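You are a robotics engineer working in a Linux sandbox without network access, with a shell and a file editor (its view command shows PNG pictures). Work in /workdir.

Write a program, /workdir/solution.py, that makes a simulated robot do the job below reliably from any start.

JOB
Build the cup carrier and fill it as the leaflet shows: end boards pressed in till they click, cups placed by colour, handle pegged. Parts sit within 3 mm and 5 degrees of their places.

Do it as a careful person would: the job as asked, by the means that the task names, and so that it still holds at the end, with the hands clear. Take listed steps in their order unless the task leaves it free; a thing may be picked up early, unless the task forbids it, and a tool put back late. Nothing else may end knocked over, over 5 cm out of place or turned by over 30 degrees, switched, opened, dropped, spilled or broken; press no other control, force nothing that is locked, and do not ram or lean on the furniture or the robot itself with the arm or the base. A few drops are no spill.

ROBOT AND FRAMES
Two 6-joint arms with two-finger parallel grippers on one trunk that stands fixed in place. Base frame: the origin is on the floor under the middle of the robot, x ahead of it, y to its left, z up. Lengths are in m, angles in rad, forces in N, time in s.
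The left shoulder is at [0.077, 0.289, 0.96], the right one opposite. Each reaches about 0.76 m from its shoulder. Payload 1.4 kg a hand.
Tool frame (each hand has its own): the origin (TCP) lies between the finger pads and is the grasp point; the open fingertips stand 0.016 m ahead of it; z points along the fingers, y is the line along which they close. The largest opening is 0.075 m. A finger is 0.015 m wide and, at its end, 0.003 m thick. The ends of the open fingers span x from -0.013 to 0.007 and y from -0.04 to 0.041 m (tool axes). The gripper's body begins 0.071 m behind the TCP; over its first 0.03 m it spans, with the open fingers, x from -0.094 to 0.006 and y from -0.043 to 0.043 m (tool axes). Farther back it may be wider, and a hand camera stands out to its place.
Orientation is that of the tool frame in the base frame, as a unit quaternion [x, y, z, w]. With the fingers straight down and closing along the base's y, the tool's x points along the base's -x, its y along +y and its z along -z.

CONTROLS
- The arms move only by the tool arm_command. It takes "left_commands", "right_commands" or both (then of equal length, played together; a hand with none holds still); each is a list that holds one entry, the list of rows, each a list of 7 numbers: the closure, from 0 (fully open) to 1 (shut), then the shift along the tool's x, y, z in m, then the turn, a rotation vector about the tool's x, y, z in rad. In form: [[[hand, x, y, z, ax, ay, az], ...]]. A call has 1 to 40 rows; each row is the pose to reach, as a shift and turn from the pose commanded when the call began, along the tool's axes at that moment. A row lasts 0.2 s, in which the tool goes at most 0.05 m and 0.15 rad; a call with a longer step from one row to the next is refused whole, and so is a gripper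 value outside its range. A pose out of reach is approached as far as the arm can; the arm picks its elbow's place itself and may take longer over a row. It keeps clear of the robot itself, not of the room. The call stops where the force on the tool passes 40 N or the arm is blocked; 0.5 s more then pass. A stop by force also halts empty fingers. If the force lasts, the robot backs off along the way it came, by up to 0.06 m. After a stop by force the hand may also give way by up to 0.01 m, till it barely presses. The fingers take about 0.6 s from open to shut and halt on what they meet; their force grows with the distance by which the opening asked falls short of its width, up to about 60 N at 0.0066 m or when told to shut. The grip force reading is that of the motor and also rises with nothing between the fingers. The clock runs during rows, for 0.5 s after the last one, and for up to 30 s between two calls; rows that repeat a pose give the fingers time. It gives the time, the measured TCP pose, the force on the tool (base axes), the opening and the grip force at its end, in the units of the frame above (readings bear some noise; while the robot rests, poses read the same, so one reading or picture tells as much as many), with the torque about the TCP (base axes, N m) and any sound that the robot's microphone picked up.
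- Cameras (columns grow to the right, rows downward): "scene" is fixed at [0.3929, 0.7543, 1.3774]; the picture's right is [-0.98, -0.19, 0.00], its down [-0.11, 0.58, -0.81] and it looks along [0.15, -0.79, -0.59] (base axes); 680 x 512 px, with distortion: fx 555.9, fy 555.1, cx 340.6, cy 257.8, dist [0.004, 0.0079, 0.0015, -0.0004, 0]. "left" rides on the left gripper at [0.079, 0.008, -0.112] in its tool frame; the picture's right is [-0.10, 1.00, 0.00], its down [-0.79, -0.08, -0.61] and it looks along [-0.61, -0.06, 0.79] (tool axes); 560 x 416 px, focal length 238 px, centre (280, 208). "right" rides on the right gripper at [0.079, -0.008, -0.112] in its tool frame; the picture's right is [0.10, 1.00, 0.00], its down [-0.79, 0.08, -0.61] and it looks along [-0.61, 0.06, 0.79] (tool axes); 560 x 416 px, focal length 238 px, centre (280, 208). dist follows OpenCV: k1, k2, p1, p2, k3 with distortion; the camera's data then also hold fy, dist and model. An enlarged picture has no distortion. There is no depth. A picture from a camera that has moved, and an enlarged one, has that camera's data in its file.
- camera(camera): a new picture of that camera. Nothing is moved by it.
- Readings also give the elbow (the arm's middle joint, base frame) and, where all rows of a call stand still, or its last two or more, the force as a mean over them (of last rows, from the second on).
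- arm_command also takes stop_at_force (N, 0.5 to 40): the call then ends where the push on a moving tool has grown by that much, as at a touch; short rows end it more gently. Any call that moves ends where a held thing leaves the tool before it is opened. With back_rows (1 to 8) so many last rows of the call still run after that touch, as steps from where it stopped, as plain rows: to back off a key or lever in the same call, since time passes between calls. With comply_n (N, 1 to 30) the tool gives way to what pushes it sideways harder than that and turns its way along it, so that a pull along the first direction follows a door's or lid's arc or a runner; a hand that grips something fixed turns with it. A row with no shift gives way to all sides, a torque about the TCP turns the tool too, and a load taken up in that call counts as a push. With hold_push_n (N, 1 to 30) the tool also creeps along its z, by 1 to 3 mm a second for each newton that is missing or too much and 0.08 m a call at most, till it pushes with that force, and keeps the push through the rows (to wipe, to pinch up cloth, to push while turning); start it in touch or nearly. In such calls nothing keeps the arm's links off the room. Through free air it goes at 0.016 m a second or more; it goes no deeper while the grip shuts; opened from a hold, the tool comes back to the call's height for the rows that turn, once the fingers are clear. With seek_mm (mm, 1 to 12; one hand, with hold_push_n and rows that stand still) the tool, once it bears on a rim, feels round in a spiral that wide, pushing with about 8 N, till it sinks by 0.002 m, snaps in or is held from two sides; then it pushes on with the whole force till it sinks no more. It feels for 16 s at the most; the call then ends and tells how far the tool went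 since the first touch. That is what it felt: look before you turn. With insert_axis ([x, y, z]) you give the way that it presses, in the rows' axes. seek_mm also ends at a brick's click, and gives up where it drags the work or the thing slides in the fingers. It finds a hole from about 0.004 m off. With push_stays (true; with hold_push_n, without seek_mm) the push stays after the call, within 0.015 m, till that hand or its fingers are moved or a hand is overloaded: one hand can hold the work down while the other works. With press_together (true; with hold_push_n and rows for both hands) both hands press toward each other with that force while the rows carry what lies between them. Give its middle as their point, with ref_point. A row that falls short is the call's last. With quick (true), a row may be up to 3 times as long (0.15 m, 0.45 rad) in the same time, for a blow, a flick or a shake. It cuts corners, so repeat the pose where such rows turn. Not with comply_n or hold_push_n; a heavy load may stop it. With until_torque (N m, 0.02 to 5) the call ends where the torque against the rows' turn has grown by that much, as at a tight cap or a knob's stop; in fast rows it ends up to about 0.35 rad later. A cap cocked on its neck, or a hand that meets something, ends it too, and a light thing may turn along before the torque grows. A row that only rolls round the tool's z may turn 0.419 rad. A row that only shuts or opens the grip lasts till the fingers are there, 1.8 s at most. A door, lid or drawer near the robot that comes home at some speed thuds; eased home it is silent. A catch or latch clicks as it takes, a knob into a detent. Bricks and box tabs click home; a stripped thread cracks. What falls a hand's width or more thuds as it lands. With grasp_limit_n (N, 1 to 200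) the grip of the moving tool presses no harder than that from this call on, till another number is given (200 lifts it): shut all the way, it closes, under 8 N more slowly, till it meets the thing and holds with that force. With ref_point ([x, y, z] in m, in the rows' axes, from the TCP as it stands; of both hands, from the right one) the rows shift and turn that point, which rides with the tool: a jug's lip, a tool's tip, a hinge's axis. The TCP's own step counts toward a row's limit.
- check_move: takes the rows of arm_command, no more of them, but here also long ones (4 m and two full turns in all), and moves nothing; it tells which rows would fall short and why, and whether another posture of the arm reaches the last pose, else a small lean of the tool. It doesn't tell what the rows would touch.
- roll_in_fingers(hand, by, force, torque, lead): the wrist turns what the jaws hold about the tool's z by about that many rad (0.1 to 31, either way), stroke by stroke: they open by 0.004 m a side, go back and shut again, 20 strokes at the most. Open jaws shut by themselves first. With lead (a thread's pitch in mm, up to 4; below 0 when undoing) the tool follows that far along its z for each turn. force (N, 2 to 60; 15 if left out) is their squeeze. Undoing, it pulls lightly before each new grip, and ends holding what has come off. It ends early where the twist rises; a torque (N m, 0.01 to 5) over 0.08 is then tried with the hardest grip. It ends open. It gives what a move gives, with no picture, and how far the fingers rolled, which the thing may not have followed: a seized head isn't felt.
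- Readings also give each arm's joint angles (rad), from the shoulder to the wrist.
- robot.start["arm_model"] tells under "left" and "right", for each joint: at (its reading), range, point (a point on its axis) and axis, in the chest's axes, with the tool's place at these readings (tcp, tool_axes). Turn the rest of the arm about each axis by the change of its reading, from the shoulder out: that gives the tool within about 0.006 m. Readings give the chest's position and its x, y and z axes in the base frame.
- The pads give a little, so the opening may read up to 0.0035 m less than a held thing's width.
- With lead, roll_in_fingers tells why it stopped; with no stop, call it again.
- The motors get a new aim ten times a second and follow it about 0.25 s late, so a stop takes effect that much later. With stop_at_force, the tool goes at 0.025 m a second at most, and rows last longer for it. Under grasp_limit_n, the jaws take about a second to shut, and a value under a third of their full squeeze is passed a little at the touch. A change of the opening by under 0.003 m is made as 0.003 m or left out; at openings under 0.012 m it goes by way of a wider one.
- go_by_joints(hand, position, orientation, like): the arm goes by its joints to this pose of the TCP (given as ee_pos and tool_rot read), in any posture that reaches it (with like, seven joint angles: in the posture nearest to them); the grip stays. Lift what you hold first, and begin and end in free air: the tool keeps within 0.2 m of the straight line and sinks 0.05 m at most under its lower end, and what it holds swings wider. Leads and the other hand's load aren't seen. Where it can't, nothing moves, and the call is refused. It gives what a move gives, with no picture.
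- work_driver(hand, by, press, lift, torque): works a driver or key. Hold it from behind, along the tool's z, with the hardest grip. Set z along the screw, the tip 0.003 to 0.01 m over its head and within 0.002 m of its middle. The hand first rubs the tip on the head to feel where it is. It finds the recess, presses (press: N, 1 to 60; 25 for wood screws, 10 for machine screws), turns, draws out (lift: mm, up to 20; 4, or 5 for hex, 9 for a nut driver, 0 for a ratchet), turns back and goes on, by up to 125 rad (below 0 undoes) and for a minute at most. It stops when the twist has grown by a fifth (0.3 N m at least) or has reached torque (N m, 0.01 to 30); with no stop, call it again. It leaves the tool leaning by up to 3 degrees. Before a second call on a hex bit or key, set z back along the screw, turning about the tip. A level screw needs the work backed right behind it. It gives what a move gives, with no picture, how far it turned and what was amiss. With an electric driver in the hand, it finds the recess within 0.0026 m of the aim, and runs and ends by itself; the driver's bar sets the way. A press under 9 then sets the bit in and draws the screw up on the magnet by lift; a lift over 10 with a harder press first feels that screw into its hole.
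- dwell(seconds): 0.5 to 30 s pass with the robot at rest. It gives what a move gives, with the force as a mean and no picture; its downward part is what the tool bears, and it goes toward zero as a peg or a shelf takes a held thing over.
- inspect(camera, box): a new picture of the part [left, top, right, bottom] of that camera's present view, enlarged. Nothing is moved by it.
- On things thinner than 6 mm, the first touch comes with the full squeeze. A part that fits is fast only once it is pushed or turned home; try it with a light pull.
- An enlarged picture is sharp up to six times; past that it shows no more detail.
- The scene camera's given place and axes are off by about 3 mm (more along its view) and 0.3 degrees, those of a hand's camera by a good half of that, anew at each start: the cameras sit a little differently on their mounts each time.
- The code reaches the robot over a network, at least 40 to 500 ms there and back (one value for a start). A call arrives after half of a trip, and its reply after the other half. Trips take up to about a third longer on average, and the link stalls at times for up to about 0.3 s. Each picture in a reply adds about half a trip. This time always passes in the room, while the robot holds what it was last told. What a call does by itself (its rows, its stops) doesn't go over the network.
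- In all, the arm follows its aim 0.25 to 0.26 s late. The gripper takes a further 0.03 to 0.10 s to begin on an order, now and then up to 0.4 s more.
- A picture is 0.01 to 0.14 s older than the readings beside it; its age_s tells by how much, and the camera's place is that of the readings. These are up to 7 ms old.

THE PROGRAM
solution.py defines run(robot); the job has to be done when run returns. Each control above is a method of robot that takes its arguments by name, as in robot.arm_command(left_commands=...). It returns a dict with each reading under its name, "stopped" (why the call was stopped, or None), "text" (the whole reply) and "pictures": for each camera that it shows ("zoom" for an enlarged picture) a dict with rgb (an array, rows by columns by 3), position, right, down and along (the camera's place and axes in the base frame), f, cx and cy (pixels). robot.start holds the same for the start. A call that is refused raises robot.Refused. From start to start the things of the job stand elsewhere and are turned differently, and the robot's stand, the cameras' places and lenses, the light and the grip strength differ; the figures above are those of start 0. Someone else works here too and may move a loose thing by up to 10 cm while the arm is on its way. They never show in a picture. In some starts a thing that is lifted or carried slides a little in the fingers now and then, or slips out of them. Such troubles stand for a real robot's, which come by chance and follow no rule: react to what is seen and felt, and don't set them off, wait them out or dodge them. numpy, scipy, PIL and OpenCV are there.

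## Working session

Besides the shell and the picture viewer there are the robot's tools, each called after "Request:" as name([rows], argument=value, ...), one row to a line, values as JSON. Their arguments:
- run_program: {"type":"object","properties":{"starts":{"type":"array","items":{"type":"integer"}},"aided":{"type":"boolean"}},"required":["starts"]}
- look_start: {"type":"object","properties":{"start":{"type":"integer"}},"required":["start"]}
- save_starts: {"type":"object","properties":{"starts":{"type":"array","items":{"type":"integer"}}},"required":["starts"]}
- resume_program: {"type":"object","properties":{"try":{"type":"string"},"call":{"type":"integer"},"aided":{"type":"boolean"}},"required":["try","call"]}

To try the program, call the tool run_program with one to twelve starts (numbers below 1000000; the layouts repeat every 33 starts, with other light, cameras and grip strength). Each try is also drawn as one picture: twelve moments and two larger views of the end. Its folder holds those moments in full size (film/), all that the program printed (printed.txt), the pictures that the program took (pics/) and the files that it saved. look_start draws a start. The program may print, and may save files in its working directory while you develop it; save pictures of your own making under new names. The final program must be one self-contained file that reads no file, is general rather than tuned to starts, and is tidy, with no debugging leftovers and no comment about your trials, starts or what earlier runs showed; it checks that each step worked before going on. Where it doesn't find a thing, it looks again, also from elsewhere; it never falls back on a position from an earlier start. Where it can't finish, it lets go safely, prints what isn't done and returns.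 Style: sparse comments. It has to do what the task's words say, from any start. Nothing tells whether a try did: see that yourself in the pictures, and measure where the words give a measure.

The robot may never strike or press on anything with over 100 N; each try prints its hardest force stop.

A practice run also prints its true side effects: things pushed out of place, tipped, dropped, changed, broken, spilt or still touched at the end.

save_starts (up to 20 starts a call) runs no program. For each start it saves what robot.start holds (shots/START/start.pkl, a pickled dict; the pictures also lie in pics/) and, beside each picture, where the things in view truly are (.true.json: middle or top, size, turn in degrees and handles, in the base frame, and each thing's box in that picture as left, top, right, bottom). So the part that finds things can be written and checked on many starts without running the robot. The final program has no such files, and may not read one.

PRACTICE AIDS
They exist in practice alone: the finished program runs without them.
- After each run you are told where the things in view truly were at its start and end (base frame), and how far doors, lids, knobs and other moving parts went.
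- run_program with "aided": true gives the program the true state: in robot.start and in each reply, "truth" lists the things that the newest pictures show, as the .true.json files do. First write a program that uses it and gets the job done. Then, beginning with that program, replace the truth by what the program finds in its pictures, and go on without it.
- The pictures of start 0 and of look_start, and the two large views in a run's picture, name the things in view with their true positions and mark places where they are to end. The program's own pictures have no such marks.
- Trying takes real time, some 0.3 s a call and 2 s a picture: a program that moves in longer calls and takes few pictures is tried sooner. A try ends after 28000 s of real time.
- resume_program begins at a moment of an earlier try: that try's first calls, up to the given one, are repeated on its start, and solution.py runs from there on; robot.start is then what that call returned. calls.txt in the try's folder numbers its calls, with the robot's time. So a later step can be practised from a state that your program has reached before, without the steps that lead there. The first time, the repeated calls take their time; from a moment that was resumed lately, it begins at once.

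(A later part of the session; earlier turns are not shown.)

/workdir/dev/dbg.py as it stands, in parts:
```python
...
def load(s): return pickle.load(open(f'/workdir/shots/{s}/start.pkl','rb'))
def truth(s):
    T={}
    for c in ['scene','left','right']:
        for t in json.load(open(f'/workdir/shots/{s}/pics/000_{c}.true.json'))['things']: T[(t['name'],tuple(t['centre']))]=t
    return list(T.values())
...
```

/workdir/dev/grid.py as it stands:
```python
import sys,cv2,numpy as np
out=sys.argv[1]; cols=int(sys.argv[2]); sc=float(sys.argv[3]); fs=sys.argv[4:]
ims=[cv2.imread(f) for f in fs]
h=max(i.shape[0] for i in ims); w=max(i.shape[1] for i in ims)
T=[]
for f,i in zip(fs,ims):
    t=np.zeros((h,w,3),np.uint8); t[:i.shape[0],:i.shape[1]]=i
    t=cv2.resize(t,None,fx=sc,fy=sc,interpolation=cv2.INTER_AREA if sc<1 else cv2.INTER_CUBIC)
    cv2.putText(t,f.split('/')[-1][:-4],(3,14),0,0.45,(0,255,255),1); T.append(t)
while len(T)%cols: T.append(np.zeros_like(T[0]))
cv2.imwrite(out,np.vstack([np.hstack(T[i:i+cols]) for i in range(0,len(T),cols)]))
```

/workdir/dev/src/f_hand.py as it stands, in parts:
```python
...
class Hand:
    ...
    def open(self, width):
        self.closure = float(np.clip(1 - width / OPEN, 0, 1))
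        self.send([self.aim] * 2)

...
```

```bash
cd /workdir/dev; cat src/c_vision.py; sed -n 1,155p src/b_shapes.py | grep -n -i -E "peg|cup|bar" ; cat spy.py | head -80
```

```text
# ---------------------------------------------------------------- fitting the shapes to pictures

class Node:
    """A frame that rides on its parent; it may carry a shape, and `play` is how far it may be from where it was."""

    def __init__(self, name, shape=None, T=None, parent=None, play=None):
        self.name, self.shape, self.parent, self.play = name, shape, parent, play
        self.T = np.eye(4) if T is None else T
        self.seat, self.share = None, 1.0

    def world(self):
        return self.T if self.parent is None else self.parent.world() @ self.T

    def chain(self):
        return [self] + ([] if self.parent is None else self.parent.chain())

    def attach(self, parent):
        T = self.world()
        self.parent, self.T = parent, T if parent is None else inv(parent.world()) @ T

    def dots(self):
        return apply(self.world(), self.shape.dots)

    def middle(self):
        return apply(self.world(), self.shape.centre)


def corners(node, T=None):
    return apply(node.world() if T is None else T, node.shape.corners)


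def settle(poses):
    for node, T in poses.items():
        node.T = T


def camera_pose(picture):
    u, _, vt = np.linalg.svd(np.c_[picture['right'], picture['down'], picture['along']])
    return pose(picture['position'], u @ vt)


def sample(image, uv):
    flat_uv = np.asarray(uv, np.float32).reshape(-1, 2)
    n = len(flat_uv)
    grid = np.zeros((n // 1024 + 1, 1024, 2), np.float32)
    grid.reshape(-1, 2)[:n] = flat_uv
    out = cv2.remap(image, grid, None, cv2.INTER_LINEAR, borderMode=cv2.BORDER_REPLICATE)
    return out.reshape(-1, *image.shape[2:])[:n].reshape(np.shape(uv)[:-1] + image.shape[2:])


def hue_score(tone, hue):
    """How well tones (log colours, less that of the cloth) agree with a hue."""
    a, b, light = tone[..., 0] - tone[..., 1], tone[..., 1] - tone[..., 2], tone.mean(-1)
    if hue == 'wood':
        return ramp(a + b, 0.35, 0.58) * ramp(b - 0.35 * a, -0.05, 0.05) * ramp(a, 0, 0.1)
    if hue == 'red':
        return ramp(a - 2 * b, 0.1, 0.35) * ramp(a, 0.2, 0.4)
    if hue == 'green':
        return ramp(b - a, 0.15, 0.3) * ramp(a, 0.1, 0)
    if hue == 'blue':
        return np.maximum(ramp(-a - b, 0.15, 0.35), ramp(-b, 0.02, 0.14) * ramp(light, -0.4, -0.8))
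    if hue == 'white':
        return ramp(np.hypot(a - 0.17, b - 0.2), 0.2, 0.12) * ramp(light, -0.7, -0.4)
    if hue == 'dark':
        return ramp(light, -0.1, -0.4)
    return ramp(np.hypot(a, b), 0.14, 0.07)


class View:
    """A hand's picture, taken from the frame `eye` past the nodes in `body`."""

    def __init__(self, picture, eye, body=(), cloth=None):
        self.eye, self.body = eye, list(body)
        self.f = float(picture['f'])
        self.c = np.array([picture['cx'], picture['cy']], float) - PIXEL_MIDDLE
        self.rgb = np.ascontiguousarray(picture['rgb'])
        self.size = np.array(self.rgb.shape[1::-1])
        self.cloth = self.commonest_tone() if cloth is None else cloth
        self.tones, self.zoom = {}, 1.0

    def commonest_tone(self):
        spots = np.mgrid[0.3:0.7:0.005, -0.45:0.45:0.005, TABLE:TABLE + 1].reshape(3, -1).T
        tone = np.log(sample(cv2.blur(self.rgb, (5, 5)), self.project(spots[self.sees(spots, [])])) + 14.0)
        chroma = np.diff(tone)
        near = norm(chroma[::20, None] - chroma, axis=2) < 0.04
        return np.median(tone[near[near.sum(1).argmax()]], 0).astype(np.float32)

    def tone(self, blur):
        if blur not in self.tones:
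            self.tones[blur] = np.log(cv2.GaussianBlur(self.rgb.astype(np.float32), (0, 0), blur) + 14) - self.cloth
        return self.tones[blur]

    def freeze(self):
        """Cuts the view loose from its hand, which may then move on."""
        self.eye = Node('eye', T=self.eye.world())
        self.body = [Node(n.name, n.shape, inv(self.eye.T) @ n.world(), self.eye) for n in self.body]
        return self

    def cover(self, nodes):
        """The pixels that the nodes or the robot take up."""
        mask = np.zeros(self.rgb.shape[:2], np.uint8)
        for node in [*nodes, *self.body]:
            P = apply(inv(self.eye.world()) @ node.world(), node.shape.quads)
            for quad in np.round(self.pixels(P[P[..., 2].min(1) > 0.01])).astype(np.int32):
                cv2.fillConvexPoly(mask, quad, 1)
        return cv2.dilate(mask, np.ones((5, 5), np.uint8))

    def pixels(self, P):
        return self.f * P[..., :2] / np.maximum(P[..., 2:], 1e-3) + self.c

    def project(self, X):
        return self.pixels(apply(inv(self.eye.world()), X))

    def inside(self, uv, margin=2):
        return ((uv >= margin) & (uv <= self.size - 1 - margin)).all(-1)

    def rays(self, uv):
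        uv = np.asarray(uv, float)
        return np.concatenate([(uv - self.c) / self.f, np.ones(uv.shape[:-1] + (1,))], -1)

    def on_level(self, uv, z):
        T = self.eye.world()
        d = self.rays(uv) @ T[:3, :3].T
        return T[:3, 3] + d * ((z - T[2, 3]) / d[..., 2:])

    def sees(self, X, hiders, slack=0.4 * MM):
        from_world = inv(self.eye.world())
        P = apply(from_world, X)
        seen = (P[:, 2] > 0.02) & self.inside(self.pixels(P))
        reach = 1 - slack / norm(P, axis=1)
        for node in [*self.body, *hiders]:
            pick = np.flatnonzero(seen)
            if not len(pick):
                break
            s, T = node.shape, from_world @ node.world()
            origin, d = inv(T)[:3, 3], P[pick] @ T[:3, :3] + 1e-12
            t0, t1 = (s.lo - origin) / d, (s.hi - origin) / d
            enter, leave = np.minimum(t0, t1).max(1), np.maximum(t0, t1).min(1)
            near = (enter <= leave) & (leave > 0) & (enter < reach[pick])
            if not near.any():
                continue
            pick, d = pick[near], d[near]
            depth = ((s.quads[:, 0] - origin) * s.normals).sum(1)
            front = depth < -1e-7
            V = s.quads[front] - origin
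            walls = np.cross(V, np.roll(V, -1, 1)).transpose(1, 2, 0)
            i, j = np.nonzero(np.logical_and.reduce([d @ wall <= 1e-14 for wall in walls]))
            t = depth[front][j] / np.minimum((d[i] * s.normals[front][j]).sum(1), -1e-12)
            seen[pick[i[t < reach[pick[i]]]]] = False
        return seen

    def shows(self, node, hiders):
        """The area, in pixels, over which the node should show, and the part of it that has its hue."""
        T, s = node.world(), node.shape
        step = len(s.dots) // 400 + 1
        X = apply(T, s.dots[::step] + 0.5 * MM * s.facing[::step])
        sight = self.eye.world()[:3, 3] - X
        area = (sight * (s.facing[::step] @ T[:3, :3].T)).sum(1) / norm(sight, axis=1) ** 3
        area = np.maximum(area, 0) * self.sees(X, hiders) * step * (3.5 * MM * self.f) ** 2
        return area.sum(), area @ hue_score(sample(self.tone(0.7), self.project(X)), s.hue)


PIXEL_MIDDLE = 0.5


class Outline:
    """Points on the edges of a node that a view can see, and the picture's edges near each of them."""

    def __init__(self, view, node, hiders, gap):
        self.view, self.node = view, node
        s, T = node.shape, inv(view.eye.world()) @ node.world()
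        sight = unit(inv(T)[:3, 3] - (s.a + s.b) / 2)
        f1, f2 = (s.n1 * sight).sum(1), (s.n2 * sight).sum(1)
        rim = (f1 > 0) != (f2 > 0)
        A, B = apply(T, s.a), apply(T, s.b)
        k = np.flatnonzero((rim | (s.sharp & (f1 > 0))) & (np.maximum(A[:, 2], B[:, 2]) > 0.03))
        length = norm(np.cross(s.b[k] - s.a[k], sight[k]), axis=1) * view.f / np.maximum((A + B)[k, 2] / 2, 0.08)
        count = np.clip(np.round(length / gap), 1, 150).astype(int)
        e = np.repeat(k, count)
        along = (np.arange(len(e)) - np.repeat(np.cumsum(count) - count, count) + 0.5) / np.repeat(count, count)
        span = np.repeat(length / count, count)
        X = s.a[e] + (s.b - s.a)[e] * along[:, None]
        ok = span > (0.3 if s is PEG else 1.2)
        ok[ok] = view.sees(apply(node.world(), X[ok]), hiders)
        e = e[ok]
        self.X, self.span, self.rim = X[ok], np.minimum(span[ok], gap), rim[e]
        self.tangent, self.out = unit(s.b - s.a)[e], unit(s.n1 + s.n2)[e]
        self.weight = self.span / gap
        self.edge = e

    def locate(self):
        T = inv(self.view.eye.world()) @ self.node.world()
        self.P = apply(T, self.X)
        return self.view.pixels(self.P)

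    def aim(self):
        self.uv = self.locate()
        R = (inv(self.view.eye.world()) @ self.node.world())[:3, :3]
        self.along = unit(self.view.pixels(self.P + 1e-4 * self.tangent @ R.T) - self.uv)
        self.normal = self.along[:, ::-1] * [1, -1]
        outward = self.view.pixels(self.P + 1e-4 * self.out @ R.T) - self.uv
        self.normal *= np.where((self.normal * outward).sum(1) < 0, -1, 1)[:, None]

    def profile(self, reach, blur):
        """Strength of the picture's edges along each point's normal."""
        self.aim()
        step = max(0.5, blur * 0.6)
        pad = int(round((1.2 + blur) / step))
        offsets = np.arange(-int(reach / step) - pad, int(reach / step) + pad + 1) * step
        side = np.linspace(-0.4, 0.4, 5)[:, None, None] * self.span[:, None] * self.along
        grid = (self.uv + side)[:, :, None] + offsets[:, None] * self.normal[:, None]
        tone = sample(self.view.tone(blur), grid).mean(0)
        slope = (tone[:, pad + 1:tone.shape[1] - pad + 1] - tone[:, pad - 1:-pad - 1]) * (0.6 + blur) / step
        grey = slope.mean(2)
        strength = np.sqrt(grey ** 2 + 1.5 * ((slope - grey[..., None]) ** 2).sum(2))
        own = hue_score(tone, self.node.shape.hue)
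        inner, outer = own[:, :-2 * pad], own[:, 2 * pad:]
        fits = np.where(self.rim[:, None], inner, np.maximum(inner, outer))
        return offsets[pad:-pad], strength, 0.1 + 0.9 * fits

    def search(self, reach, blur):
        offsets, g, fits = self.profile(reach, blur)
        left, mid, right = g[:, :-2], g[:, 1:-1], g[:, 2:]
        worth = np.where((mid > left) & (mid >= right), ramp(mid, 0.015, 0.3) ** 0.7 * fits[:, 1:-1], 0)
        where = offsets[1:-1] + (offsets[1] - offsets[0]) * np.clip(
            (right - left) / np.maximum(2 * (2 * mid - left - right), 1e-9), -0.5, 0.5)
        top = np.argsort(-worth, 1)[:, :5]
        self.found, self.worth = np.take_along_axis(where, top, 1), np.take_along_axis(worth, top, 1)

    def match(self, width):
        miss = self.found - ((self.locate() - self.uv) * self.normal).sum(1)[:, None]
        w = self.worth * np.exp(-0.5 * (miss / width) ** 2)
        total = w.sum(1)
        return (w * miss).sum(1) / (total + 1e-9), total / (total + 0.12)

    def jacobian(self, free):
        eye, P = self.view.eye.world(), self.P
        grad = np.c_[self.normal, -(self.normal * P[:, :2]).sum(1) / P[:, 2]] * (self.view.f / P[:, 2:]) @ eye[:3, :3].T
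        X = apply(eye, P)
        J = np.zeros((len(P), 6 * len(free)))
        for i, node in enumerate(free):
            sign = (node in self.node.chain()) - (node in self.view.eye.chain())
            if sign:
                T = node.world()
                J[:, 6 * i:6 * i + 6] = sign * np.c_[grad @ T[:3, :3], np.cross(X - T[:3, 3], grad) @ T[:3, :3]]
        return J


COARSE = [(14, 2.0, 6, 3), (7, 1.2, 3, 1.5), (4, 0.7, 1.5, 0.7), (3, 0.7, 0.8, 0.6)]
FINE, WIDE = COARSE[1:], [(26, 3.2, 11, 5)] + COARSE


class Fit:
    """Moves the nodes in `free` (node: spread of its prior) till the edges of `nodes` lie on those in the views."""

    def __init__(self, views, nodes, hiders, free, stages=COARSE, priors=None, gap=9):
        order = list(free)
        priors = {**{n: n.T if n.seat is None else n.seat for n in order}, **(priors or {})}
        stiff = np.concatenate([np.maximum(free[n], 1e-6) ** -2.0 for n in order] or [np.zeros(0)])
        H = np.diag(stiff)
        for k, (reach, blur, wide, narrow) in enumerate(stages):
            if k in (0, len(stages) - 2):
                lines = [Outline(v, n, hiders, gap) for v in views for n in nodes]
                lines = [o for o in lines if len(o.X)]
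            scales = [o.view.zoom ** (0.3 + 0.23 * (len(stages) - 1 - k)) for o in lines]
            for o, scale in zip(lines, scales):
                o.search(reach * scale, blur * scale)
            J = np.vstack([o.jacobian(order) for o in lines] or [np.zeros((0, len(stiff)))])
            for width in np.geomspace(wide, narrow, 6) if lines and order else ():
                miss, w = np.hstack([np.array(o.match(width * s)) * [o.weight ** 0, o.weight / (1 + width * s) ** 2]
                                     for o, s in zip(lines, scales)])
                off = np.concatenate([twist(inv(priors[n]) @ n.T) for n in order])
                H = J.T @ (J * w[:, None]) + np.diag(stiff)
                step = 1.3 * np.linalg.solve(H, J.T @ (w * miss) - stiff * off)
                for i, n in enumerate(order):
                    n.T = n.T @ untwist(step[6 * i:6 * i + 6])
        self.lines, self.order, self.covariance = lines, order, np.linalg.inv(H)
        self.cost = sum(((twist(inv(priors[n]) @ n.T) / np.maximum(free[n], 1e-6)) ** 2).sum() for n in order)
        for o in lines:
            o.hold = o.match(0.8 * o.view.zoom ** 0.5)[1]

    def support(self, nodes, view=None):
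        """The share of the nodes' edge points that the pictures bear out, and their number."""
        lines = [o for o in self.lines if o.node in nodes and view in (None, o.view)]
        count = sum(o.weight.sum() for o in lines)
        return sum((o.hold * o.weight).sum() for o in lines) / max(count, 1e-6), count

    def doubt(self, node):
        i = 6 * self.order.index(node)
        return np.sqrt(np.diag(self.covariance)[i:i + 6])
122:PEG_X = 107
124:CUP_WALL = [(18.6, 0), (21.7, 8), (23.5, 36), (24.4, 72), (21.3, 72), (0.1, 8)]
136:BAR = Shape(solid([oblong(122, 7, z, cut=2.5) for z in (-8, 8)],
137:                  [[circle(r, z, x, 16) for r, z in ((3.3, -8), (3.3, 7.5), (3.8, 8))] for x in (-PEG_X, PEG_X)]), 'wood')
138:PEG = Shape(solid([circle(r, z, n=24) for r, z in
140:CUPS = {hue: Shape(solid([circle(r, z) for r, z in CUP_WALL]), hue) for hue in ('blue', 'white', 'green')}
import os,time,pickle,io
def spy(*a): print('  .',*a,flush=True)
def spy_reply(hand,reply): pass
def spy_look(*a): pass
def spy_fit(*a): pass
def checkpoint(*a): pass
def tw(T): d=twist(T); return np.round(np.r_[d[:3]*1e3,d[3:]/DEG],1)
def _named():
    G=globals();N={k:v for k,v in G.items() if isinstance(v,Shape) or (isinstance(v,type) and k in('Node','View','Hand','Job','Stock','Cell','Grasp','Option'))}
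    for k in('FINGERS','LIMBS'): N.update({f'{k}{i}':s for i,s in enumerate(G[k])})
    N.update({f'g{j}_{i}':g for j,k in enumerate(KINDS.values()) for i,g in enumerate(k.grasps)})
    N.update({f'o{j}_{i}':g for j,k in enumerate(KINDS.values()) for i,g in enumerate(k.close_grasps+k.odd_grasps)})
    N.update({'cup'+k:s for k,s in CUPS.items()});return N
def dump(obj,f):
    ids={id(v):k for k,v in _named().items()}
    class P(pickle.Pickler):
        def persistent_id(s,o): return 'robot' if hasattr(type(o),'is_robot') and not isinstance(o,type) else ids.get(id(o))
    with open(f,'wb') as o: P(o).dump(obj)
def undump(f,robot=None):
    N=_named();N['robot']=robot
    class U(pickle.Unpickler):
        def persistent_load(s,k): return N[k]
    return U(open(f,'rb')).load()
def draw(view,nodes,hiders,sc=2,fit=None,gain=.7):
    im=cv2.resize((255*(view.rgb/255.)**gain).astype(np.uint8),None,fx=sc,fy=sc,interpolation=cv2.INTER_CUBIC)
    for o in ([o for o in fit.lines if o.view is view] if fit else [Outline(view,n,hiders,7) for n in nodes]):
        if not len(o.X):continue
        uv=o.locate()
        if not fit:o.aim()
        for i,(u,a,s) in enumerate(zip(uv,o.along,o.span)):
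            col=(0,255,255) if not fit else (0,255,0) if o.hold[i]>.4 else (255,0,255)
            p,q=[tuple(np.round(((u+k*a*s*.15+.5)*sc-.5)*16).astype(int)) for k in (-1,1)]
            cv2.line(im,p,q,col,1,cv2.LINE_AA,4)
    return im
def spy_move(*a): pass
def spy_views(*a): pass
```

```bash
cd /workdir/runs/027_start4; grep -v -E "^\s*\. (travel|watch|look)" log.txt | cut -c1-220 | grep -n -E "PLAN|UPSET|SITS|drag|SALVAGE|again|combed|handover|reconsid|review|giving" | head -80; cat printed.txt | tail -12 | cut -c1-200
```

```text
17:32 28s PLAN long slat left True 4.0 [ -4.8   0.   45.3   0.  160.    0. ] 0.013342072590184873 0.020006126481538718 [ 0.62    1.074   0.9826  0.9804  1.2646 -1.0939]
30:53 93s      again [ 1.8 -0.7 14.5  0.1 -0.2 -0.1] [-2.4  0.  -0.6]
31:54 94s      again [ 1.2 -0.8 12.6 -0.  -0.1 -0.1] [-1.8  1.6  0.1]
36:60 101s      again [ 1.1 -0.2 10.1 -0.2  0.2 -0.1] [ 2.3 -1.6 -0.7]
41:66 109s      again [ 1.2  0.7 13.4  0.2 -0.  -0.3] [ 1.4 -1.6 -0.7]
42:67 110s      again [-0.5 -1.2 10.6 -0.1  0.1 -0.1] [ 1.9 -1.1 -0.5]
47:73 118s      again [ 0.5  2.  14.7  0.3 -0.2  0.1] [-1.6  1.1 -0.2]
48:74 119s      again [-0.2  1.3 14.5  0.2 -0.   0. ] [1.1 0.4 0.6]
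53:80 126s      again [-1.   2.5 14.9  0.3 -0.1  0.1] [ 1.7 -1.4 -1.4]
54:81 128s      again [-0.4  1.8 14.1  0.2 -0.   0.1] [-0.7  0.3 -0.4]
59:87 135s      again [-0.1 -0.9 12.2 -0.1 -0.   0. ] [-2.3  0.3  0.1]
64:93 143s      again [-0.4  0.6 12.4  0.3  0.2 -0. ] [ 0.3 -0.3 -1. ]
69:99 151s      again [ 0.8 -1.7 10.4 -0.2  0.  -0.1] [-0.6  0.  -1.3]
70:100 152s      again [ 0.9 -1.1 13.3 -0.3  0.   0.2] [-1.1  0.3 -1.3]
73:103 159s UPSET the long slat does not go in
75:103 159s PLAN long slat left True 3.0 [ -4.8   0.   45.3   0.  160.    0. ] None 0.02000612648153882 [ 0.6155  1.063   1.0014  0.9674  1.256  -1.0955]
84:112 175s      again [-0.9  0.7 13.  -0.2  0.2  0.2] [-1.1  1.5 -0.6]
85:113 176s      again [ 0.6 -0.  11.1  0.   0.   0.1] [ 5.  -2.3 -1.5]
94:125 190s SITS long slat 0.0006372644054043594
96:125 190s drag 37.6 12.4 (array([527.4, -26.7, 730. ,  -0. ,  -0. ,  79. ]), array([420.,   0., 730.,  -0.,  -0.,  94.]), 'long slat', 'right')
103:135 216s dragged [  2.1 -18.9   0.2   3.6   0.1   0.4] [ 2.6 -0.8  2.4]
104:136 218s dragged [-0.9  0.7  0.4  3.5  0.1 -0.6] [ 2.1 -1.8  3.3]
107:141 224s PLAN long slat left True 4.1 [ -4.8   0.   45.3   0.  160.    0. ] 0.012662279981824945 0.020028669371561333 [ 0.6554  0.8301  1.455   0.6578  1.316  -0.796 ]
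125:165 272s      again [-0.6 -0.7 11.8 -0.1  0.3 -0. ] [ 0.7 -0.9 -0.2]
142:186 299s      again [ 3.3  0.9 16.4  0.5 -0.3 -0.2] [ 1.3 -1.3 -0.6]
143:187 301s      again [ 1.9  0.8 16.9  0.4 -0.1  0. ] [-0.2  0.1  0.2]
164:217 341s SITS long slat 0.004785106873914933
185:250 386s reconsidered [  -0.3   -0.5    9.8   -0.4    0.3 -179.8] [  -0.5   -0.2    6.2   -0.     0.  -179.9] [0.67, 0.62, 0.68]
188:250 386s SITS long slat 0.0008756229241665516
190:250 386s PLAN long slat left True 3.9 [ -4.8   0.   45.3   0.  160.    0. ] 0.013962104434473096 0.02000612648153913 [ 0.5757  1.042   1.0475  0.8777  1.2954 -0.8812]
202:267 416s      again [-2.7 -0.5  8.5 -0.6  0.2 -0. ] [ 1.6 -0.9 -1.7]
203:268 417s      again [-0.9  0.5 10.3  0.  -0.1 -0. ] [ 2.9 -1.1 -1.3]
208:274 425s      again [ 1.  -0.6 15.2  0.   0.1 -0.1] [-0.2 -0.5 -0.4]
217:286 439s SITS long slat 0.0018300494397420649
219:286 439s drag 10.9 11.6 None
220:286 439s PLAN cross slat left True 5.4 [-34.7   0.   44.2   0.  162.    0. ] 0.01210378172288562 0.016383705304706064 [0.7118 0.6958 1.6556 0.6117 1.8085 0.7662]
244:321 499s SITS cross slat 0.0005737104095328217
246:321 499s drag 11.4 12.1 None
247:321 499s PLAN cross slat left False 7.3 [-65.8   0.   37.9   0.  135.    0. ] 0.011106362682546347 0.03 [-0.205   0.4664  2.4784 -0.5282  1.6904  0.1276]
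257:342 537s PLAN cross slat left True 3.6 [-31.7   0.   38.2   0.  162.    0. ] 0.03 0.010567774639603775 [0.7973 0.8657 1.3566 0.7555 1.8191 0.8624]
271:363 578s      again [-1.4 -0.6 46.3  0.2 -0.1 -0.2] [ 1.3 -2.1 -0.5]
272:364 580s      again [-2.1  0.1 45.1  0.3  0.  -0.1] [-0.7 -1.1 -0.6]
277:370 587s      again [-1.5  0.4 26.6  0.   0.3 -0. ] [0.3 0.3 0. ]
278:371 588s      again [-1.  -0.8 26.1 -0.  -0.1  0. ] [-0.2  0.4 -0.5]
287:383 604s SITS cross slat 0.0007258583940054817
289:383 604s drag 34.8 14.4 (array([420.8,  -3.5, 730. ,  -0. ,   0. ,  93.3]), array([420. ,   0. , 730. ,   0. ,   0. ,  78.3]), 'long slat', 'left')
295:393 626s dragged [-0.8  0.7  2.6 -0.2 -0.4 -2.1] [-0.5 -1.4  2.4]
296:394 627s dragged [ 0.6  1.5  1.9  0.1 -0.4 -0.3] [ 0.4 -0.4  2. ]
299:399 633s drag 9.4 10.1 None
300:399 633s PLAN end board left True 4.6 [ -1.7   0.  113.2   0.  154.    0. ] 0.006196008984883617 0.03 [0.523  0.4796 1.7892 0.48   1.7335 0.3375]
309:414 661s reconsidered [ 0.2  0.6  3.9  1.  -0.7  1.1] [  6.9   0.1   9.6   0.8 -11.9   1.3] [0.57, 0.0, 0.51, 0.53, 0.58, 0.48, 0.51, 0.56, 0.57, 0.51, 0.53, 0.53, 0.57, 0.47, 0.5]
312:415 664s UPSET the end board slid in the fingers
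314:415 664s PLAN end board left True 2.2 [  2.5   0.  124.2   0.  166.2   0. ] None 0.03 [0.5314 0.674  1.3874 0.892  1.6524 0.3167]
321:422 683s UPSET the end board slid in the fingers
325:428 703s UPSET the end board had to be put aside
327:429 703s again end board 1 0.0 [0.4418 0.3175 0.8071]
329:431 706s again end board 2 0.0 [0.4418 0.3175 0.8071]
331:433 712s again end board 3 0.0 [0.4418 0.3175 0.8071]
333:433 712s combed 0.53 [411.4 152.8 789.3 -53.4 131.1  92.7]
335:436 721s again end board 4 0.0 [0.4418 0.3175 0.8071]
337:439 729s again end board 5 0.0 [0.4418 0.3175 0.8071]
339:439 729s combed 0.47 [445.3 224.9 767.   73.6 -52.8 -35.1]
341:441 742s again end board 6 0.0 [0.4418 0.3175 0.8071]
343:444 745s again end board 7 0.0 [0.4418 0.3175 0.8071]
345:444 745s combed 0.47 [ 411.7  134.1  767.7 -104.3  -17.3  -16.2]
347:446 758s again end board 8 0.0 [0.4418 0.3175 0.8071]
349:448 764s again end board 9 0.0 [0.4418 0.3175 0.8071]
351:448 764s combed 0.46 [423.2 152.2 755.2 -20.2 130.4 116.9]
353:451 783s again end board 10 0.0 [0.4418 0.3175 0.8071]
355:454 786s again end board 11 0.0 [0.4418 0.3175 0.8071]
357:454 786s combed 0.51 [362.6 198.5 756.8  77.3  40.   63.2]
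359:456 808s again end board 12 0.0 [0.4418 0.3175 0.8071]
361:459 815s again end board 13 0.0 [0.4418 0.3175 0.8071]
363:459 815s combed 0.5 [449.9 203.1 743.5 -61.  -90.4 100.4]
365:461 838s again end board 14 0.0 [0.4418 0.3175 0.8071]
367:463 841s again end board 15 0.0 [0.4418 0.3175 0.8071]
369:463 841s combed 0.52 [ 459.8  223.6  757.3  -59.7 -102.5   94.3]
the long slat does not go in
the end board slid in the fingers
the end board slid in the fingers
the end board had to be put aside
giving up: the end board was not found
not put in: end board, end board, green cup, green cup, blue cup, blue cup, white cup, white cup, handle bar, peg, peg
```

```bash
cd /workdir/runs/027_start21; grep -v -E "^\s*\. (travel|watch|look)" log.txt | cut -c1-220 | grep -n -E "PLAN|UPSET|drag|SALVAGE|combed|handover|reconsid|review|giving|rake" | head -80; ls; cat /workdir/dev/live.py
```

```text
17:32 30s PLAN long slat left True 3.9 [ -4.8   0.   45.3   0.  160.    0. ] 0.01334207259018487 0.02000612648153905 [0.4456 1.0916 0.9438 0.6945 1.6135 0.1524]
40:62 105s drag 9.6 19.0 (array([550.6,  17.6, 730. ,  -0. ,   0. , 166.8]), array([500. ,  40. , 730. ,  -0. ,   0. , 151.8]), 'long slat', 'left')
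47:71 127s dragged [-4.8 -0.1  3.6 -0.2 -1.4 -1. ] [ 2.5 -1.3  0.1]
48:72 129s dragged [-0.1 -0.3  2.   0.1 -1.5 -0.3] [ 3.3 -1.8  1.6]
51:77 135s drag 7.2 16.0 None
52:77 135s PLAN long slat left True 3.3 [ -2.    0.   44.9   0.  170.    0. ] 0.013672781892277355 0.020023936572851578 [0.5682 1.1233 0.866  0.9061 1.5621 0.0332]
77:109 189s drag 3.8 12.6 None
78:109 189s PLAN long slat left True 3.8 [ -4.8   0.   45.3   0.  160.    0. ] 0.014007215578131598 0.02000612648153914 [0.6929 0.9563 1.2153 0.5635 1.6105 0.1543]
104:142 251s drag 17.9 18.0 (array([500.4,  36.7, 730. ,  -0. ,  -0. , 152.4]), array([480. ,  40. , 730. ,  -0. ,   0. ,  77.4]), 'long slat', 'left')
110:152 281s dragged [ 3.9  0.8  0.8 -0.2  0.  -2.4] [ 2.7 -0.6  1.7]
111:153 282s dragged [ 3.6  0.1  1.4  0.2  0.1 -0.7] [-1.8  2.2  2.9]
114:158 289s drag 10.1 14.1 None
115:158 289s PLAN cross slat left True 5.0 [-35.5   0.   43.5   0.  175.    0. ] 0.0127181022116642 0.012881802194021212 [0.5121 0.9119 1.2548 0.8153 1.5688 0.274 ]
144:193 347s drag 10.9 14.8 None
145:193 347s PLAN cross slat left False 7.8 [ 60.6   0.   39.1   0.  165.    0. ] 0.007877066727624595 0.03 [-0.4166  1.1601  0.8547  0.8015  1.5295 -0.1119]
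155:216 392s drag 3.2 7.1 None
156:216 392s PLAN cross slat left True 3.2 [ 30.3   0.   38.2   0.  162.    0. ] 0.03 0.011307977131859714 [0.6236 1.1022 0.9172 0.7653 1.6824 0.3643]
184:251 452s drag 6.5 10.6 None
185:251 452s PLAN end board left True 2.8 [ -2.4   0.  113.2   0.  164.    0. ] 0.008579009665387145 0.03 [0.3897 0.7218 1.3414 0.7353 1.5929 0.1425]
221:295 526s drag 1.6 5.6 None
222:295 526s PLAN end board left True 1.6 [ -1.7   0.  113.2   0.  154.    0. ] 0.03 0.03 [0.7747 0.8642 1.1071 0.7089 1.7862 0.4901]
256:339 608s drag 89.4 57.6 (array([484.2,  42. , 730. ,   0. ,   0. ,  79.5]), array([500. ,  20. , 730. ,  -0. ,   0. ,  34.5]), 'end board', 'left')
262:350 639s dragged [-0.2  2.7  1.7 -0.9 -0.5 -2.5] [ 1.1 -1.7  3.3]
263:351 640s dragged [-0.2 -0.9  1.3  0.1 -0.5 -0.4] [ 1.5 -2.4  2.3]
266:356 647s drag 54.0 53.0 None
267:356 647s PLAN blue cup right True 3.0 [ -3.2   0.   66.    0.  168.    0. ] 0.02745816837028992 0.007158440087899945 [ 0.6736  0.9191  1.1542  0.8954  1.5232 -0.1672]
298:396 729s PLAN green cup right True 4.4 [ -4.8   0.   72.    0.  136.    0. ] 0.028113913619868452 0.011095033900993428 [0.7108 0.9869 1.1687 0.3001 1.7997 0.2994]
324:427 791s PLAN green cup right True 5.4 [ -3.2   0.   73.    0.  168.    0. ] 0.03 0.004987451521427906 [0.5355 0.9289 1.1198 0.9432 1.6506 0.4797]
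332:437 817s UPSET the green cup slipped out of the right hand
340:447 838s combed 0.84 [ 454.9 -248.3  754.3   90.5   -1.3  -42.8]
346:452 852s combed 0.86 [ 454.3 -247.7  755.9   78.7  -37.7   -4.2]
347:452 852s SALVAGE green cup 2 right [  7.   0.  52.  -0. -90.  -0.] 0.008141383506052863 2.558912651289025
354:460 882s handover 18.7 [ -4.1   0.   66.2   0.  155.    0. ] [0.3677 0.2779 1.5707 0.784  1.2258 1.6249] [ 0.6469  0.1453  2.3832 -0.9867  1.5112  0.9054]
364:478 931s PLAN green cup left False 6.9 [ -4.1   0.   66.2   0.  155.    0. ] None 0.02517292866138925 [0.9622 1.0089 1.031  0.6433 1.7231 0.3444]
369:487 948s PLAN green cup right True 5.9 [ -3.2   0.   73.    0.  168.    0. ] 0.023157429111614503 0.004987451521884092 [0.5384 0.9404 1.113  0.9455 1.6431 0.4672]
396:522 1017s PLAN white cup right True 2.6 [ -4.    0.   73.3   0.  157.    0. ] 0.03 0.01355537050388468 [0.6588 1.0167 0.9689 0.808  1.5627 0.0865]
424:555 1081s PLAN white cup right True 5.1 [ -4.5   0.   72.9   0.  146.    0. ] 0.03 0.007624820006904272 [0.625  0.9331 1.1659 0.6541 1.9652 0.7473]
452:590 1132s PLAN blue cup right False 10.3 [ -4.4   0.   63.3   0.  118.    0. ] 0.03 0.029941655986486612 [ 0.0173  0.783   1.9564 -0.6346  1.5811  0.0478]
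462:609 1164s PLAN blue cup right True 7.1 [ -4.8   0.   72.    0.  136.    0. ] 0.03 0.0051705980011647204 [ 0.4625  1.055   1.0226  0.4557  1.1122 -0.4794]
490:644 1222s review [('long slat', 1.2), ('long slat', 0.7), ('long slat', 0.9), ('cross slat', 0.4), ('cross slat', 0.3), ('end board', 0.9), ('end board', 0.7), ('green cup', 0.3), ('green cup', 0.8), ('blue cup', 0.4), (
492:644 1222s drag 33.1 16.0 (array([500.2,  21.2, 730. ,   0. ,  -0. ,  36. ]), array([560.,  60., 730.,   0.,  -0.,  36.]), 'end board', 'left')
499:657 1252s dragged [  1.7 -20.9   1.6   1.9   1.1   0.7] [-8.3  0.7  2.5]
500:658 1254s dragged [-1.6 -0.5  2.1  1.7  1.1  0.3] [-5.3 -0.6  2.1]
507:668 1273s review [('long slat', 0.8), ('long slat', 0.9), ('long slat', 1.0), ('cross slat', 0.5), ('cross slat', 0.4), ('end board', 0.5), ('end board', 0.7), ('green cup', 0.5), ('green cup', 0.7), ('blue cup', 0.3), (
509:668 1273s rake inf None
calls.txt
ck0032.pkl
ck0062.pkl
ck0077.pkl
ck0109.pkl
ck0142.pkl
ck0158.pkl
ck0193.pkl
ck0216.pkl
ck0251.pkl
ck0295.pkl
ck0339.pkl
ck0356.pkl
ck0396.pkl
ck0427.pkl
ck0437.pkl
ck0460.pkl
ck0478.pkl
ck0487.pkl
ck0522.pkl
ck0555.pkl
ck0590.pkl
ck0609.pkl
ck0644.pkl
ck0668.pkl
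film
film.png
find0441.pkl
find0444.pkl
find0447.pkl
find0450.pkl
find0452.pkl
log.txt
look0036.jpg
look0036.pkl
look0038.jpg
look0038.pkl
look0047.jpg
look0047.pkl
look0050.jpg
look0050.pkl
look0057.jpg
look0057.pkl
look0062.jpg
look0062.pkl
look0066.jpg
look0066.pkl
look0068.jpg
look0068.pkl
look0077.jpg
look0077.pkl
look0080.jpg
look0080.pkl
look0082.jpg
look0082.pkl
look0092.jpg
look0092.pkl
look0095.jpg
look0095.pkl
look0104.jpg
look0104.pkl
look0109.jpg
look0109.pkl
look0112.jpg
look0112.pkl
look0114.jpg
look0114.pkl
look0125.jpg
look0125.pkl
look0128.jpg
look0128.pkl
look0137.jpg
look0137.pkl
look0142.jpg
look0142.pkl
look0145.jpg
look0145.pkl
look0147.jpg
look0147.pkl
look0158.jpg
look0158.pkl
look0161.jpg
look0161.pkl
look0163.jpg
look0163.pkl
look0171.jpg
look0171.pkl
look0174.jpg
look0174.pkl
look0180.jpg
look0180.pkl
look0188.jpg
look0188.pkl
look0193.jpg
look0193.pkl
look0198.jpg
look0198.pkl
look0200.jpg
look0200.pkl
look0209.jpg
look0209.pkl
look0216.jpg
look0216.pkl
look0219.jpg
look0219.pkl
look0221.jpg
look0221.pkl
look0231.jpg
look0231.pkl
look0234.jpg
look0234.pkl
look0240.jpg
look0240.pkl
look0246.jpg
look0246.pkl
look0251.jpg
look0251.pkl
look0255.jpg
look0255.pkl
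look0257.jpg
look0257.pkl
look0266.jpg
look0266.pkl
look0269.jpg
look0269.pkl
look0275.jpg
look0275.pkl
look0281.jpg
look0281.pkl
look0290.jpg
look0290.pkl
look0295.jpg
look0295.pkl
look0300.jpg
look0300.pkl
look0302.jpg
look0302.pkl
look0313.jpg
look0313.pkl
look0316.jpg
look0316.pkl
look0322.jpg
look0322.pkl
look0327.jpg
look0327.pkl
look0334.jpg
look0334.pkl
look0339.jpg
look0339.pkl
look0344.jpg
look0344.pkl
look0346.jpg
look0346.pkl
look0356.jpg
look0356.pkl
look0362.jpg
look0362.pkl
look0364.jpg
look0364.pkl
look0374.jpg
look0374.pkl
look0377.jpg
look0377.pkl
look0383.jpg
look0383.pkl
look0391.jpg
look0391.pkl
look0396.jpg
look0396.pkl
look0399.jpg
look0399.pkl
look0401.jpg
look0401.pkl
look0410.jpg
look0410.pkl
look0413.jpg
look0413.pkl
look0417.jpg
look0417.pkl
look0422.jpg
look0422.pkl
look0427.jpg
look0427.pkl
look0431.jpg
look0431.pkl
look0433.jpg
look0433.pkl
look0441.jpg
look0444.jpg
look0447.jpg
look0450.jpg
look0452.jpg
look0455.jpg
look0455.pkl
look0457.jpg
look0457.pkl
look0466.jpg
look0466.pkl
look0469.jpg
look0469.pkl
look0480.jpg
look0480.pkl
look0487.jpg
look0487.pkl
look0492.jpg
look0492.pkl
look0494.jpg
look0494.pkl
look0504.jpg
look0504.pkl
look0507.jpg
look0507.pkl
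look0511.jpg
look0511.pkl
look0517.jpg
look0517.pkl
look0522.jpg
look0522.pkl
look0525.jpg
look0525.pkl
look0527.jpg
look0527.pkl
look0536.jpg
look0536.pkl
look0539.jpg
look0539.pkl
look0545.jpg
look0545.pkl
look0550.jpg
look0550.pkl
look0555.jpg
look0555.pkl
look0558.jpg
look0558.pkl
look0560.jpg
look0560.pkl
look0570.jpg
look0570.pkl
look0573.jpg
look0573.pkl
look0577.jpg
look0577.pkl
look0581.jpg
look0581.pkl
look0585.jpg
look0585.pkl
look0590.jpg
look0590.pkl
look0595.jpg
look0595.pkl
look0597.jpg
look0597.pkl
look0602.jpg
look0602.pkl
look0609.jpg
look0609.pkl
look0612.jpg
look0612.pkl
look0614.jpg
look0614.pkl
look0624.jpg
look0624.pkl
look0627.jpg
look0627.pkl
look0631.jpg
look0631.pkl
look0636.jpg
look0636.pkl
look0641.jpg
look0641.pkl
look0644.jpg
look0644.pkl
look0650.jpg
look0650.pkl
look0652.jpg
look0652.pkl
look0663.jpg
look0663.pkl
look0668.jpg
look0668.pkl
moves.pkl
pics
printed.txt
solution.py
truth.pkl
np.set_printoptions(legacy='1.25',precision=4,suppress=True,linewidth=200)
class Proxy:
    is_robot=True;truth=[]
    def __init__(s,r): s.r,s.start,s.Refused,s.n,s.t=r,r.start,r.Refused,0,0
    def __getattr__(s,k):
        def f(**a):
            s.n+=1;out=getattr(s.r,k)(**a);s.t=out.get('time_s',s.t);s.truth=(s.truth+[out['truth']])[-2:] if 'truth' in out and k in('camera','inspect') else s.truth;return out
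        return f
def spy(*a):
    with open('log.txt','a') as f: print(f'{PX.n} {PX.t:.0f}s',*a,file=f)
def spy_reply(hand,reply):
    t=[l for l in reply['text'].splitlines() if not l.startswith(('left_','right_','time_s','chest','left joints','right joints'))]
    if t: spy('   reply',hand.name,' | '.join(t)[:260])
def spy_look(job,views,*a):
    for v in views: v.tones={}
    dump((job,views,*a),f'look{PX.n:04d}.pkl')
def spy_fit(job,views,fit,subject):
    with open('truth.pkl','ab') as f: pickle.dump(dict(n=PX.n,truth=PX.truth[-len(views):],subject=job.things.index(subject),held=[job.things.index(h.load) for h in job.hands if h.load],est=[(n.name,n.world(),n.middle(),n.chain()[-1] is job.base.parent) for n in job.things]),f)
    ims=[draw(v,None,None,1,fit) for v in views];h=max(i.shape[0] for i in ims)
    cv2.imwrite(f'look{PX.n:04d}.jpg',np.hstack([np.pad(i,((0,h-i.shape[0]),(0,0),(0,0))) for i in ims])[...,::-1])
def checkpoint(job): spy('checkpoint');dump((job,PX.n),f'ck{PX.n:04d}.pkl')
def spy_move(h,before,drag,pace,free):
    with open('moves.pkl','ab') as f: pickle.dump(dict(n=PX.n,side=h.side,q0=before,q=h.q,goal=h.goal,drag=drag,sag=h.sag.copy(),push=h.push,pace=pace,free=free,load=h.load and h.load.name,force=h.force),f)
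_run=run
def run(robot):
    global PX
    PX=Proxy(robot);t=time.time()
    try:
        if RESUME:
            job,PX.n=undump(RESUME,PX);Job.begin=lambda s:s.__dict__.update(job.__dict__);_run(PX)
        else: _run(PX)
    except Exception as e:
        import traceback;spy(traceback.format_exc());print('EXC',repr(e))
    spy('end',round(time.time()-t),round(time.process_time()))
def spy_views(views,family,known):
    cv2.imwrite(f'look{PX.n:04d}.jpg',draw(views[-1],family,family+known,1)[...,::-1])
    for v in views: v.tones={}
    dump((views,family,known),f'find{PX.n:04d}.pkl')
```

```bash
cd /workdir/runs/027_start4; sed -n 300,330p log.txt | cut -c1-260; cd /workdir/dev; OMP_NUM_THREADS=1 python - <<'E'
import pickle
f=open('/workdir/runs/027_start4/truth.pkl','rb')
L=[]
try:
    while True: L.append(pickle.load(f))
except EOFError: pass
for r in L[-6:]:
    print(r['n'],r['held'])
    for tr in r['truth']:
        for t in tr:
            if 'end' in str(t.get('name','')): print('   ',t)
E
python grid.py v/a.png 2 0.8 /workdir/runs/027_start4/look040[0-9].jpg /workdir/runs/027_start4/look041*.jpg /workdir/runs/027_start4/look042[0-3].jpg; ls /workdir/runs/027_start4/look04[0-3]*.jpg
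```

```text
399 633s PLAN end board left True 4.6 [ -1.7   0.  113.2   0.  154.    0. ] 0.006196008984883617 0.03 [0.523  0.4796 1.7892 0.48   1.7335 0.3375]
400 636s travel left [1, 2, 1]
404 646s look [1.3] [0.82] 12 [ 0.7 -0.4  3.  -0.5  0.6  0.2] [1.24, 1.25] 0.85 [0.85]
406 648s look [1.6] [0.81] 7 [ 0.   0.  -0.9  0.3  0.2 -0.1] [1.22, 1.22] 0.83 [0.83]
408 651s at [ 0.1  1.1 -0.6 -0.2 -0.2 -0.1]
409 653s shut 0.0074 [ 0.6  1.   0.1 -0.1 -0.1 -0.1]
410 655s travel left [0, 1, 0]
411 659s watch 1.8 1697 [-0.0739  0.2624 -0.1253]
411 659s travel right [0, 1, 0]
414 661s reconsidered [ 0.2  0.6  3.9  1.  -0.7  1.1] [  6.9   0.1   9.6   0.8 -11.9   1.3] [0.57, 0.0, 0.51, 0.53, 0.58, 0.48, 0.51, 0.56, 0.57, 0.51, 0.53, 0.53, 0.57, 0.47, 0.5]
414 661s look [1.4, 1.8] [0.8, 0.61] 71 [-1.6  6.6  0.4 -0.  -0.4 -0.3] [-1.3 -2.8  2.5  0.1 -0.9  0.5] [0.77, 0.77, 0.95] 0.53 [0.72, 0.47]
414 661s      seen [ 18.7  20.7  52.1  -0.2 -12.3   1.8] [ 1.4 -1.1 -0.5] [  6.7   0.1   9.7   0.8 -12.2   1.3]
415 664s UPSET the end board slid in the fingers
415 664s checkpoint
415 664s PLAN end board left True 2.2 [  2.5   0.  124.2   0.  166.2   0. ] None 0.03 [0.5314 0.674  1.3874 0.892  1.6524 0.3167]
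415 664s travel right [0, 1, 0]
416 671s travel left [1, 2, 1]
419 676s watch 1.9 1992 [ 0.0092  0.2708 -0.1288]
419 676s travel right [0, 1, 0]
422 683s look [1.4, 1.6] [0.79, 0.68] 28 [ 1.2  1.  -0.2 -0.1 -0.1  0.3] [ 0.5 -3.4  0.1 -0.1  0.6 -0. ] [0.94, 1.03, 1.01] 0.6 [0.72, 0.53]
422 683s      seen [ 2.   1.1 59.3  0.8  2.1 -0.1] [1.4 0.2 0.1] [-2.5 -0.7  8.5 -0.9  2.9  0.6]
422 683s UPSET the end board slid in the fingers
422 683s checkpoint
422 683s travel right [0, 1, 0]
423 692s travel left [0, 1, 0]
428 703s UPSET the end board had to be put aside
428 703s checkpoint
429 703s again end board 1 0.0 [0.4418 0.3175 0.8071]
429 703s travel left [0, 1, 0]
431 706s again end board 2 0.0 [0.4418 0.3175 0.8071]
431 706s travel left [0, 1, 0]
388 []
    {'name': 'end board', 'centre': [0.59, 0.373, 0.805], 'size': [0.008, 0.148, 0.138], 'yaw': -98.0, 'tilt': 0, 'foot_top_z': [0.736, 0.874]}
399 []
    {'name': 'end board', 'centre': [0.59, 0.373, 0.805], 'size': [0.008, 0.148, 0.138], 'yaw': -98.0, 'tilt': 0, 'foot_top_z': [0.736, 0.874]}
404 []
    {'name': 'end board', 'centre': [0.59, 0.373, 0.805], 'size': [0.008, 0.148, 0.138], 'yaw': -98.0, 'tilt': 0, 'foot_top_z': [0.736, 0.874]}
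406 []
    {'name': 'end board', 'centre': [0.59, 0.373, 0.805], 'size': [0.008, 0.148, 0.138], 'yaw': -98.0, 'tilt': 0, 'foot_top_z': [0.736, 0.874]}
414 [7]
    {'name': 'end board', 'centre': [0.568, 0.312, 0.805], 'size': [0.008, 0.148, 0.138], 'yaw': -96.0, 'tilt': 0, 'foot_top_z': [0.736, 0.874]}
    {'name': 'end board', 'centre': [0.568, 0.312, 0.805], 'size': [0.008, 0.148, 0.138], 'yaw': -96.0, 'tilt': 0, 'foot_top_z': [0.736, 0.874]}
422 [7]
    {'name': 'end board', 'centre': [0.568, 0.312, 0.805], 'size': [0.008, 0.148, 0.138], 'yaw': -96.0, 'tilt': 0, 'foot_top_z': [0.736, 0.874]}
    {'name': 'end board', 'centre': [0.568, 0.312, 0.805], 'size': [0.008, 0.148, 0.138], 'yaw': -96.0, 'tilt': 0, 'foot_top_z': [0.736, 0.874]}
/workdir/runs/027_start4/look0404.jpg
/workdir/runs/027_start4/look0406.jpg
/workdir/runs/027_start4/look0414.jpg
/workdir/runs/027_start4/look0422.jpg
/workdir/runs/027_start4/look0429.jpg
/workdir/runs/027_start4/look0431.jpg
/workdir/runs/027_start4/look0433.jpg
/workdir/runs/027_start4/look0436.jpg
/workdir/runs/027_start4/look0439.jpg
```

View /workdir/dev/v/a.png

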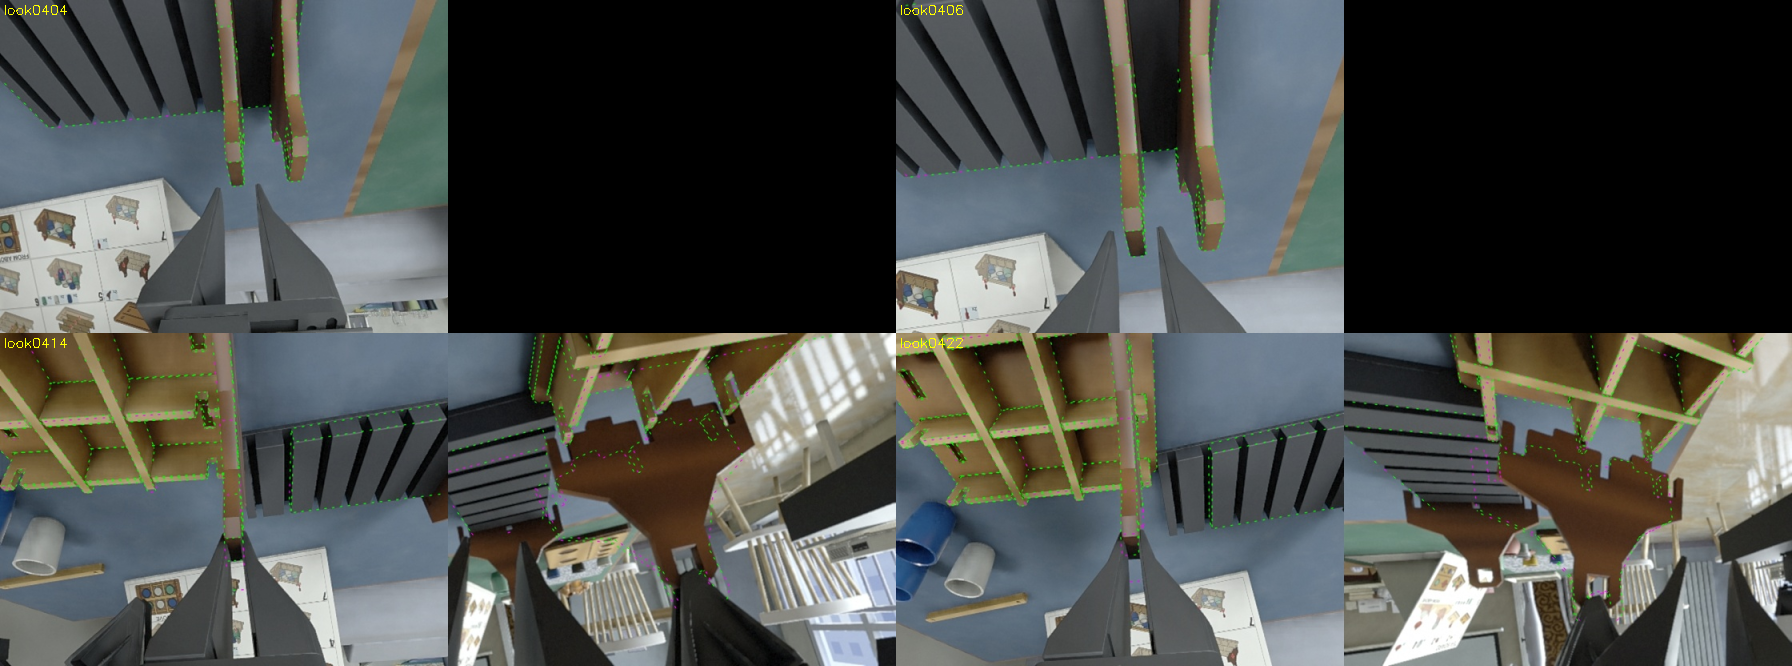

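```bash
cd /workdir/runs/027_start4; ls film; sed -n 405,432p calls.txt | cut -c1-150; cd /workdir/dev; python grid.py v/a.png 3 1 /workdir/runs/027_start4/look0429.jpg /workdir/runs/027_start4/look0431.jpg /workdir/runs/027_start4/look0433.jpg /workdir/runs/027_start4/look0436.jpg /workdir/runs/027_start4/look0439.jpg /workdir/runs/027_start4/look0441.jpg
```

```text
00_0s.png
01_54s.png
02_81s.png
03_118s.png
04_148s.png
05_216s.png
06_276s.png
07_382s.png
08_472s.png
09_648s.png
10_764s.png
11_869s.png
405 647.6 s arm_command
406 647.7 s inspect
407 649.4 s arm_command
408 651.0 s arm_command
409 652.9 s arm_command
410 655.2 s arm_command
411 658.9 s arm_command
412 661.2 s arm_command
413 661.4 s inspect
414 661.6 s inspect
415 664.2 s arm_command
416 670.6 s arm_command
417 672.9 s arm_command
418 674.4 s arm_command
419 676.0 s arm_command
420 683.3 s arm_command
421 683.4 s inspect
422 683.6 s inspect
423 691.8 s arm_command
424 695.6 s arm_command
425 698.6 s arm_command
426 699.7 s arm_command
427 701.0 s arm_command
428 703.4 s arm_command
429 703.6 s camera
430 705.8 s arm_command
431 706.0 s camera
432 712.2 s arm_command
```

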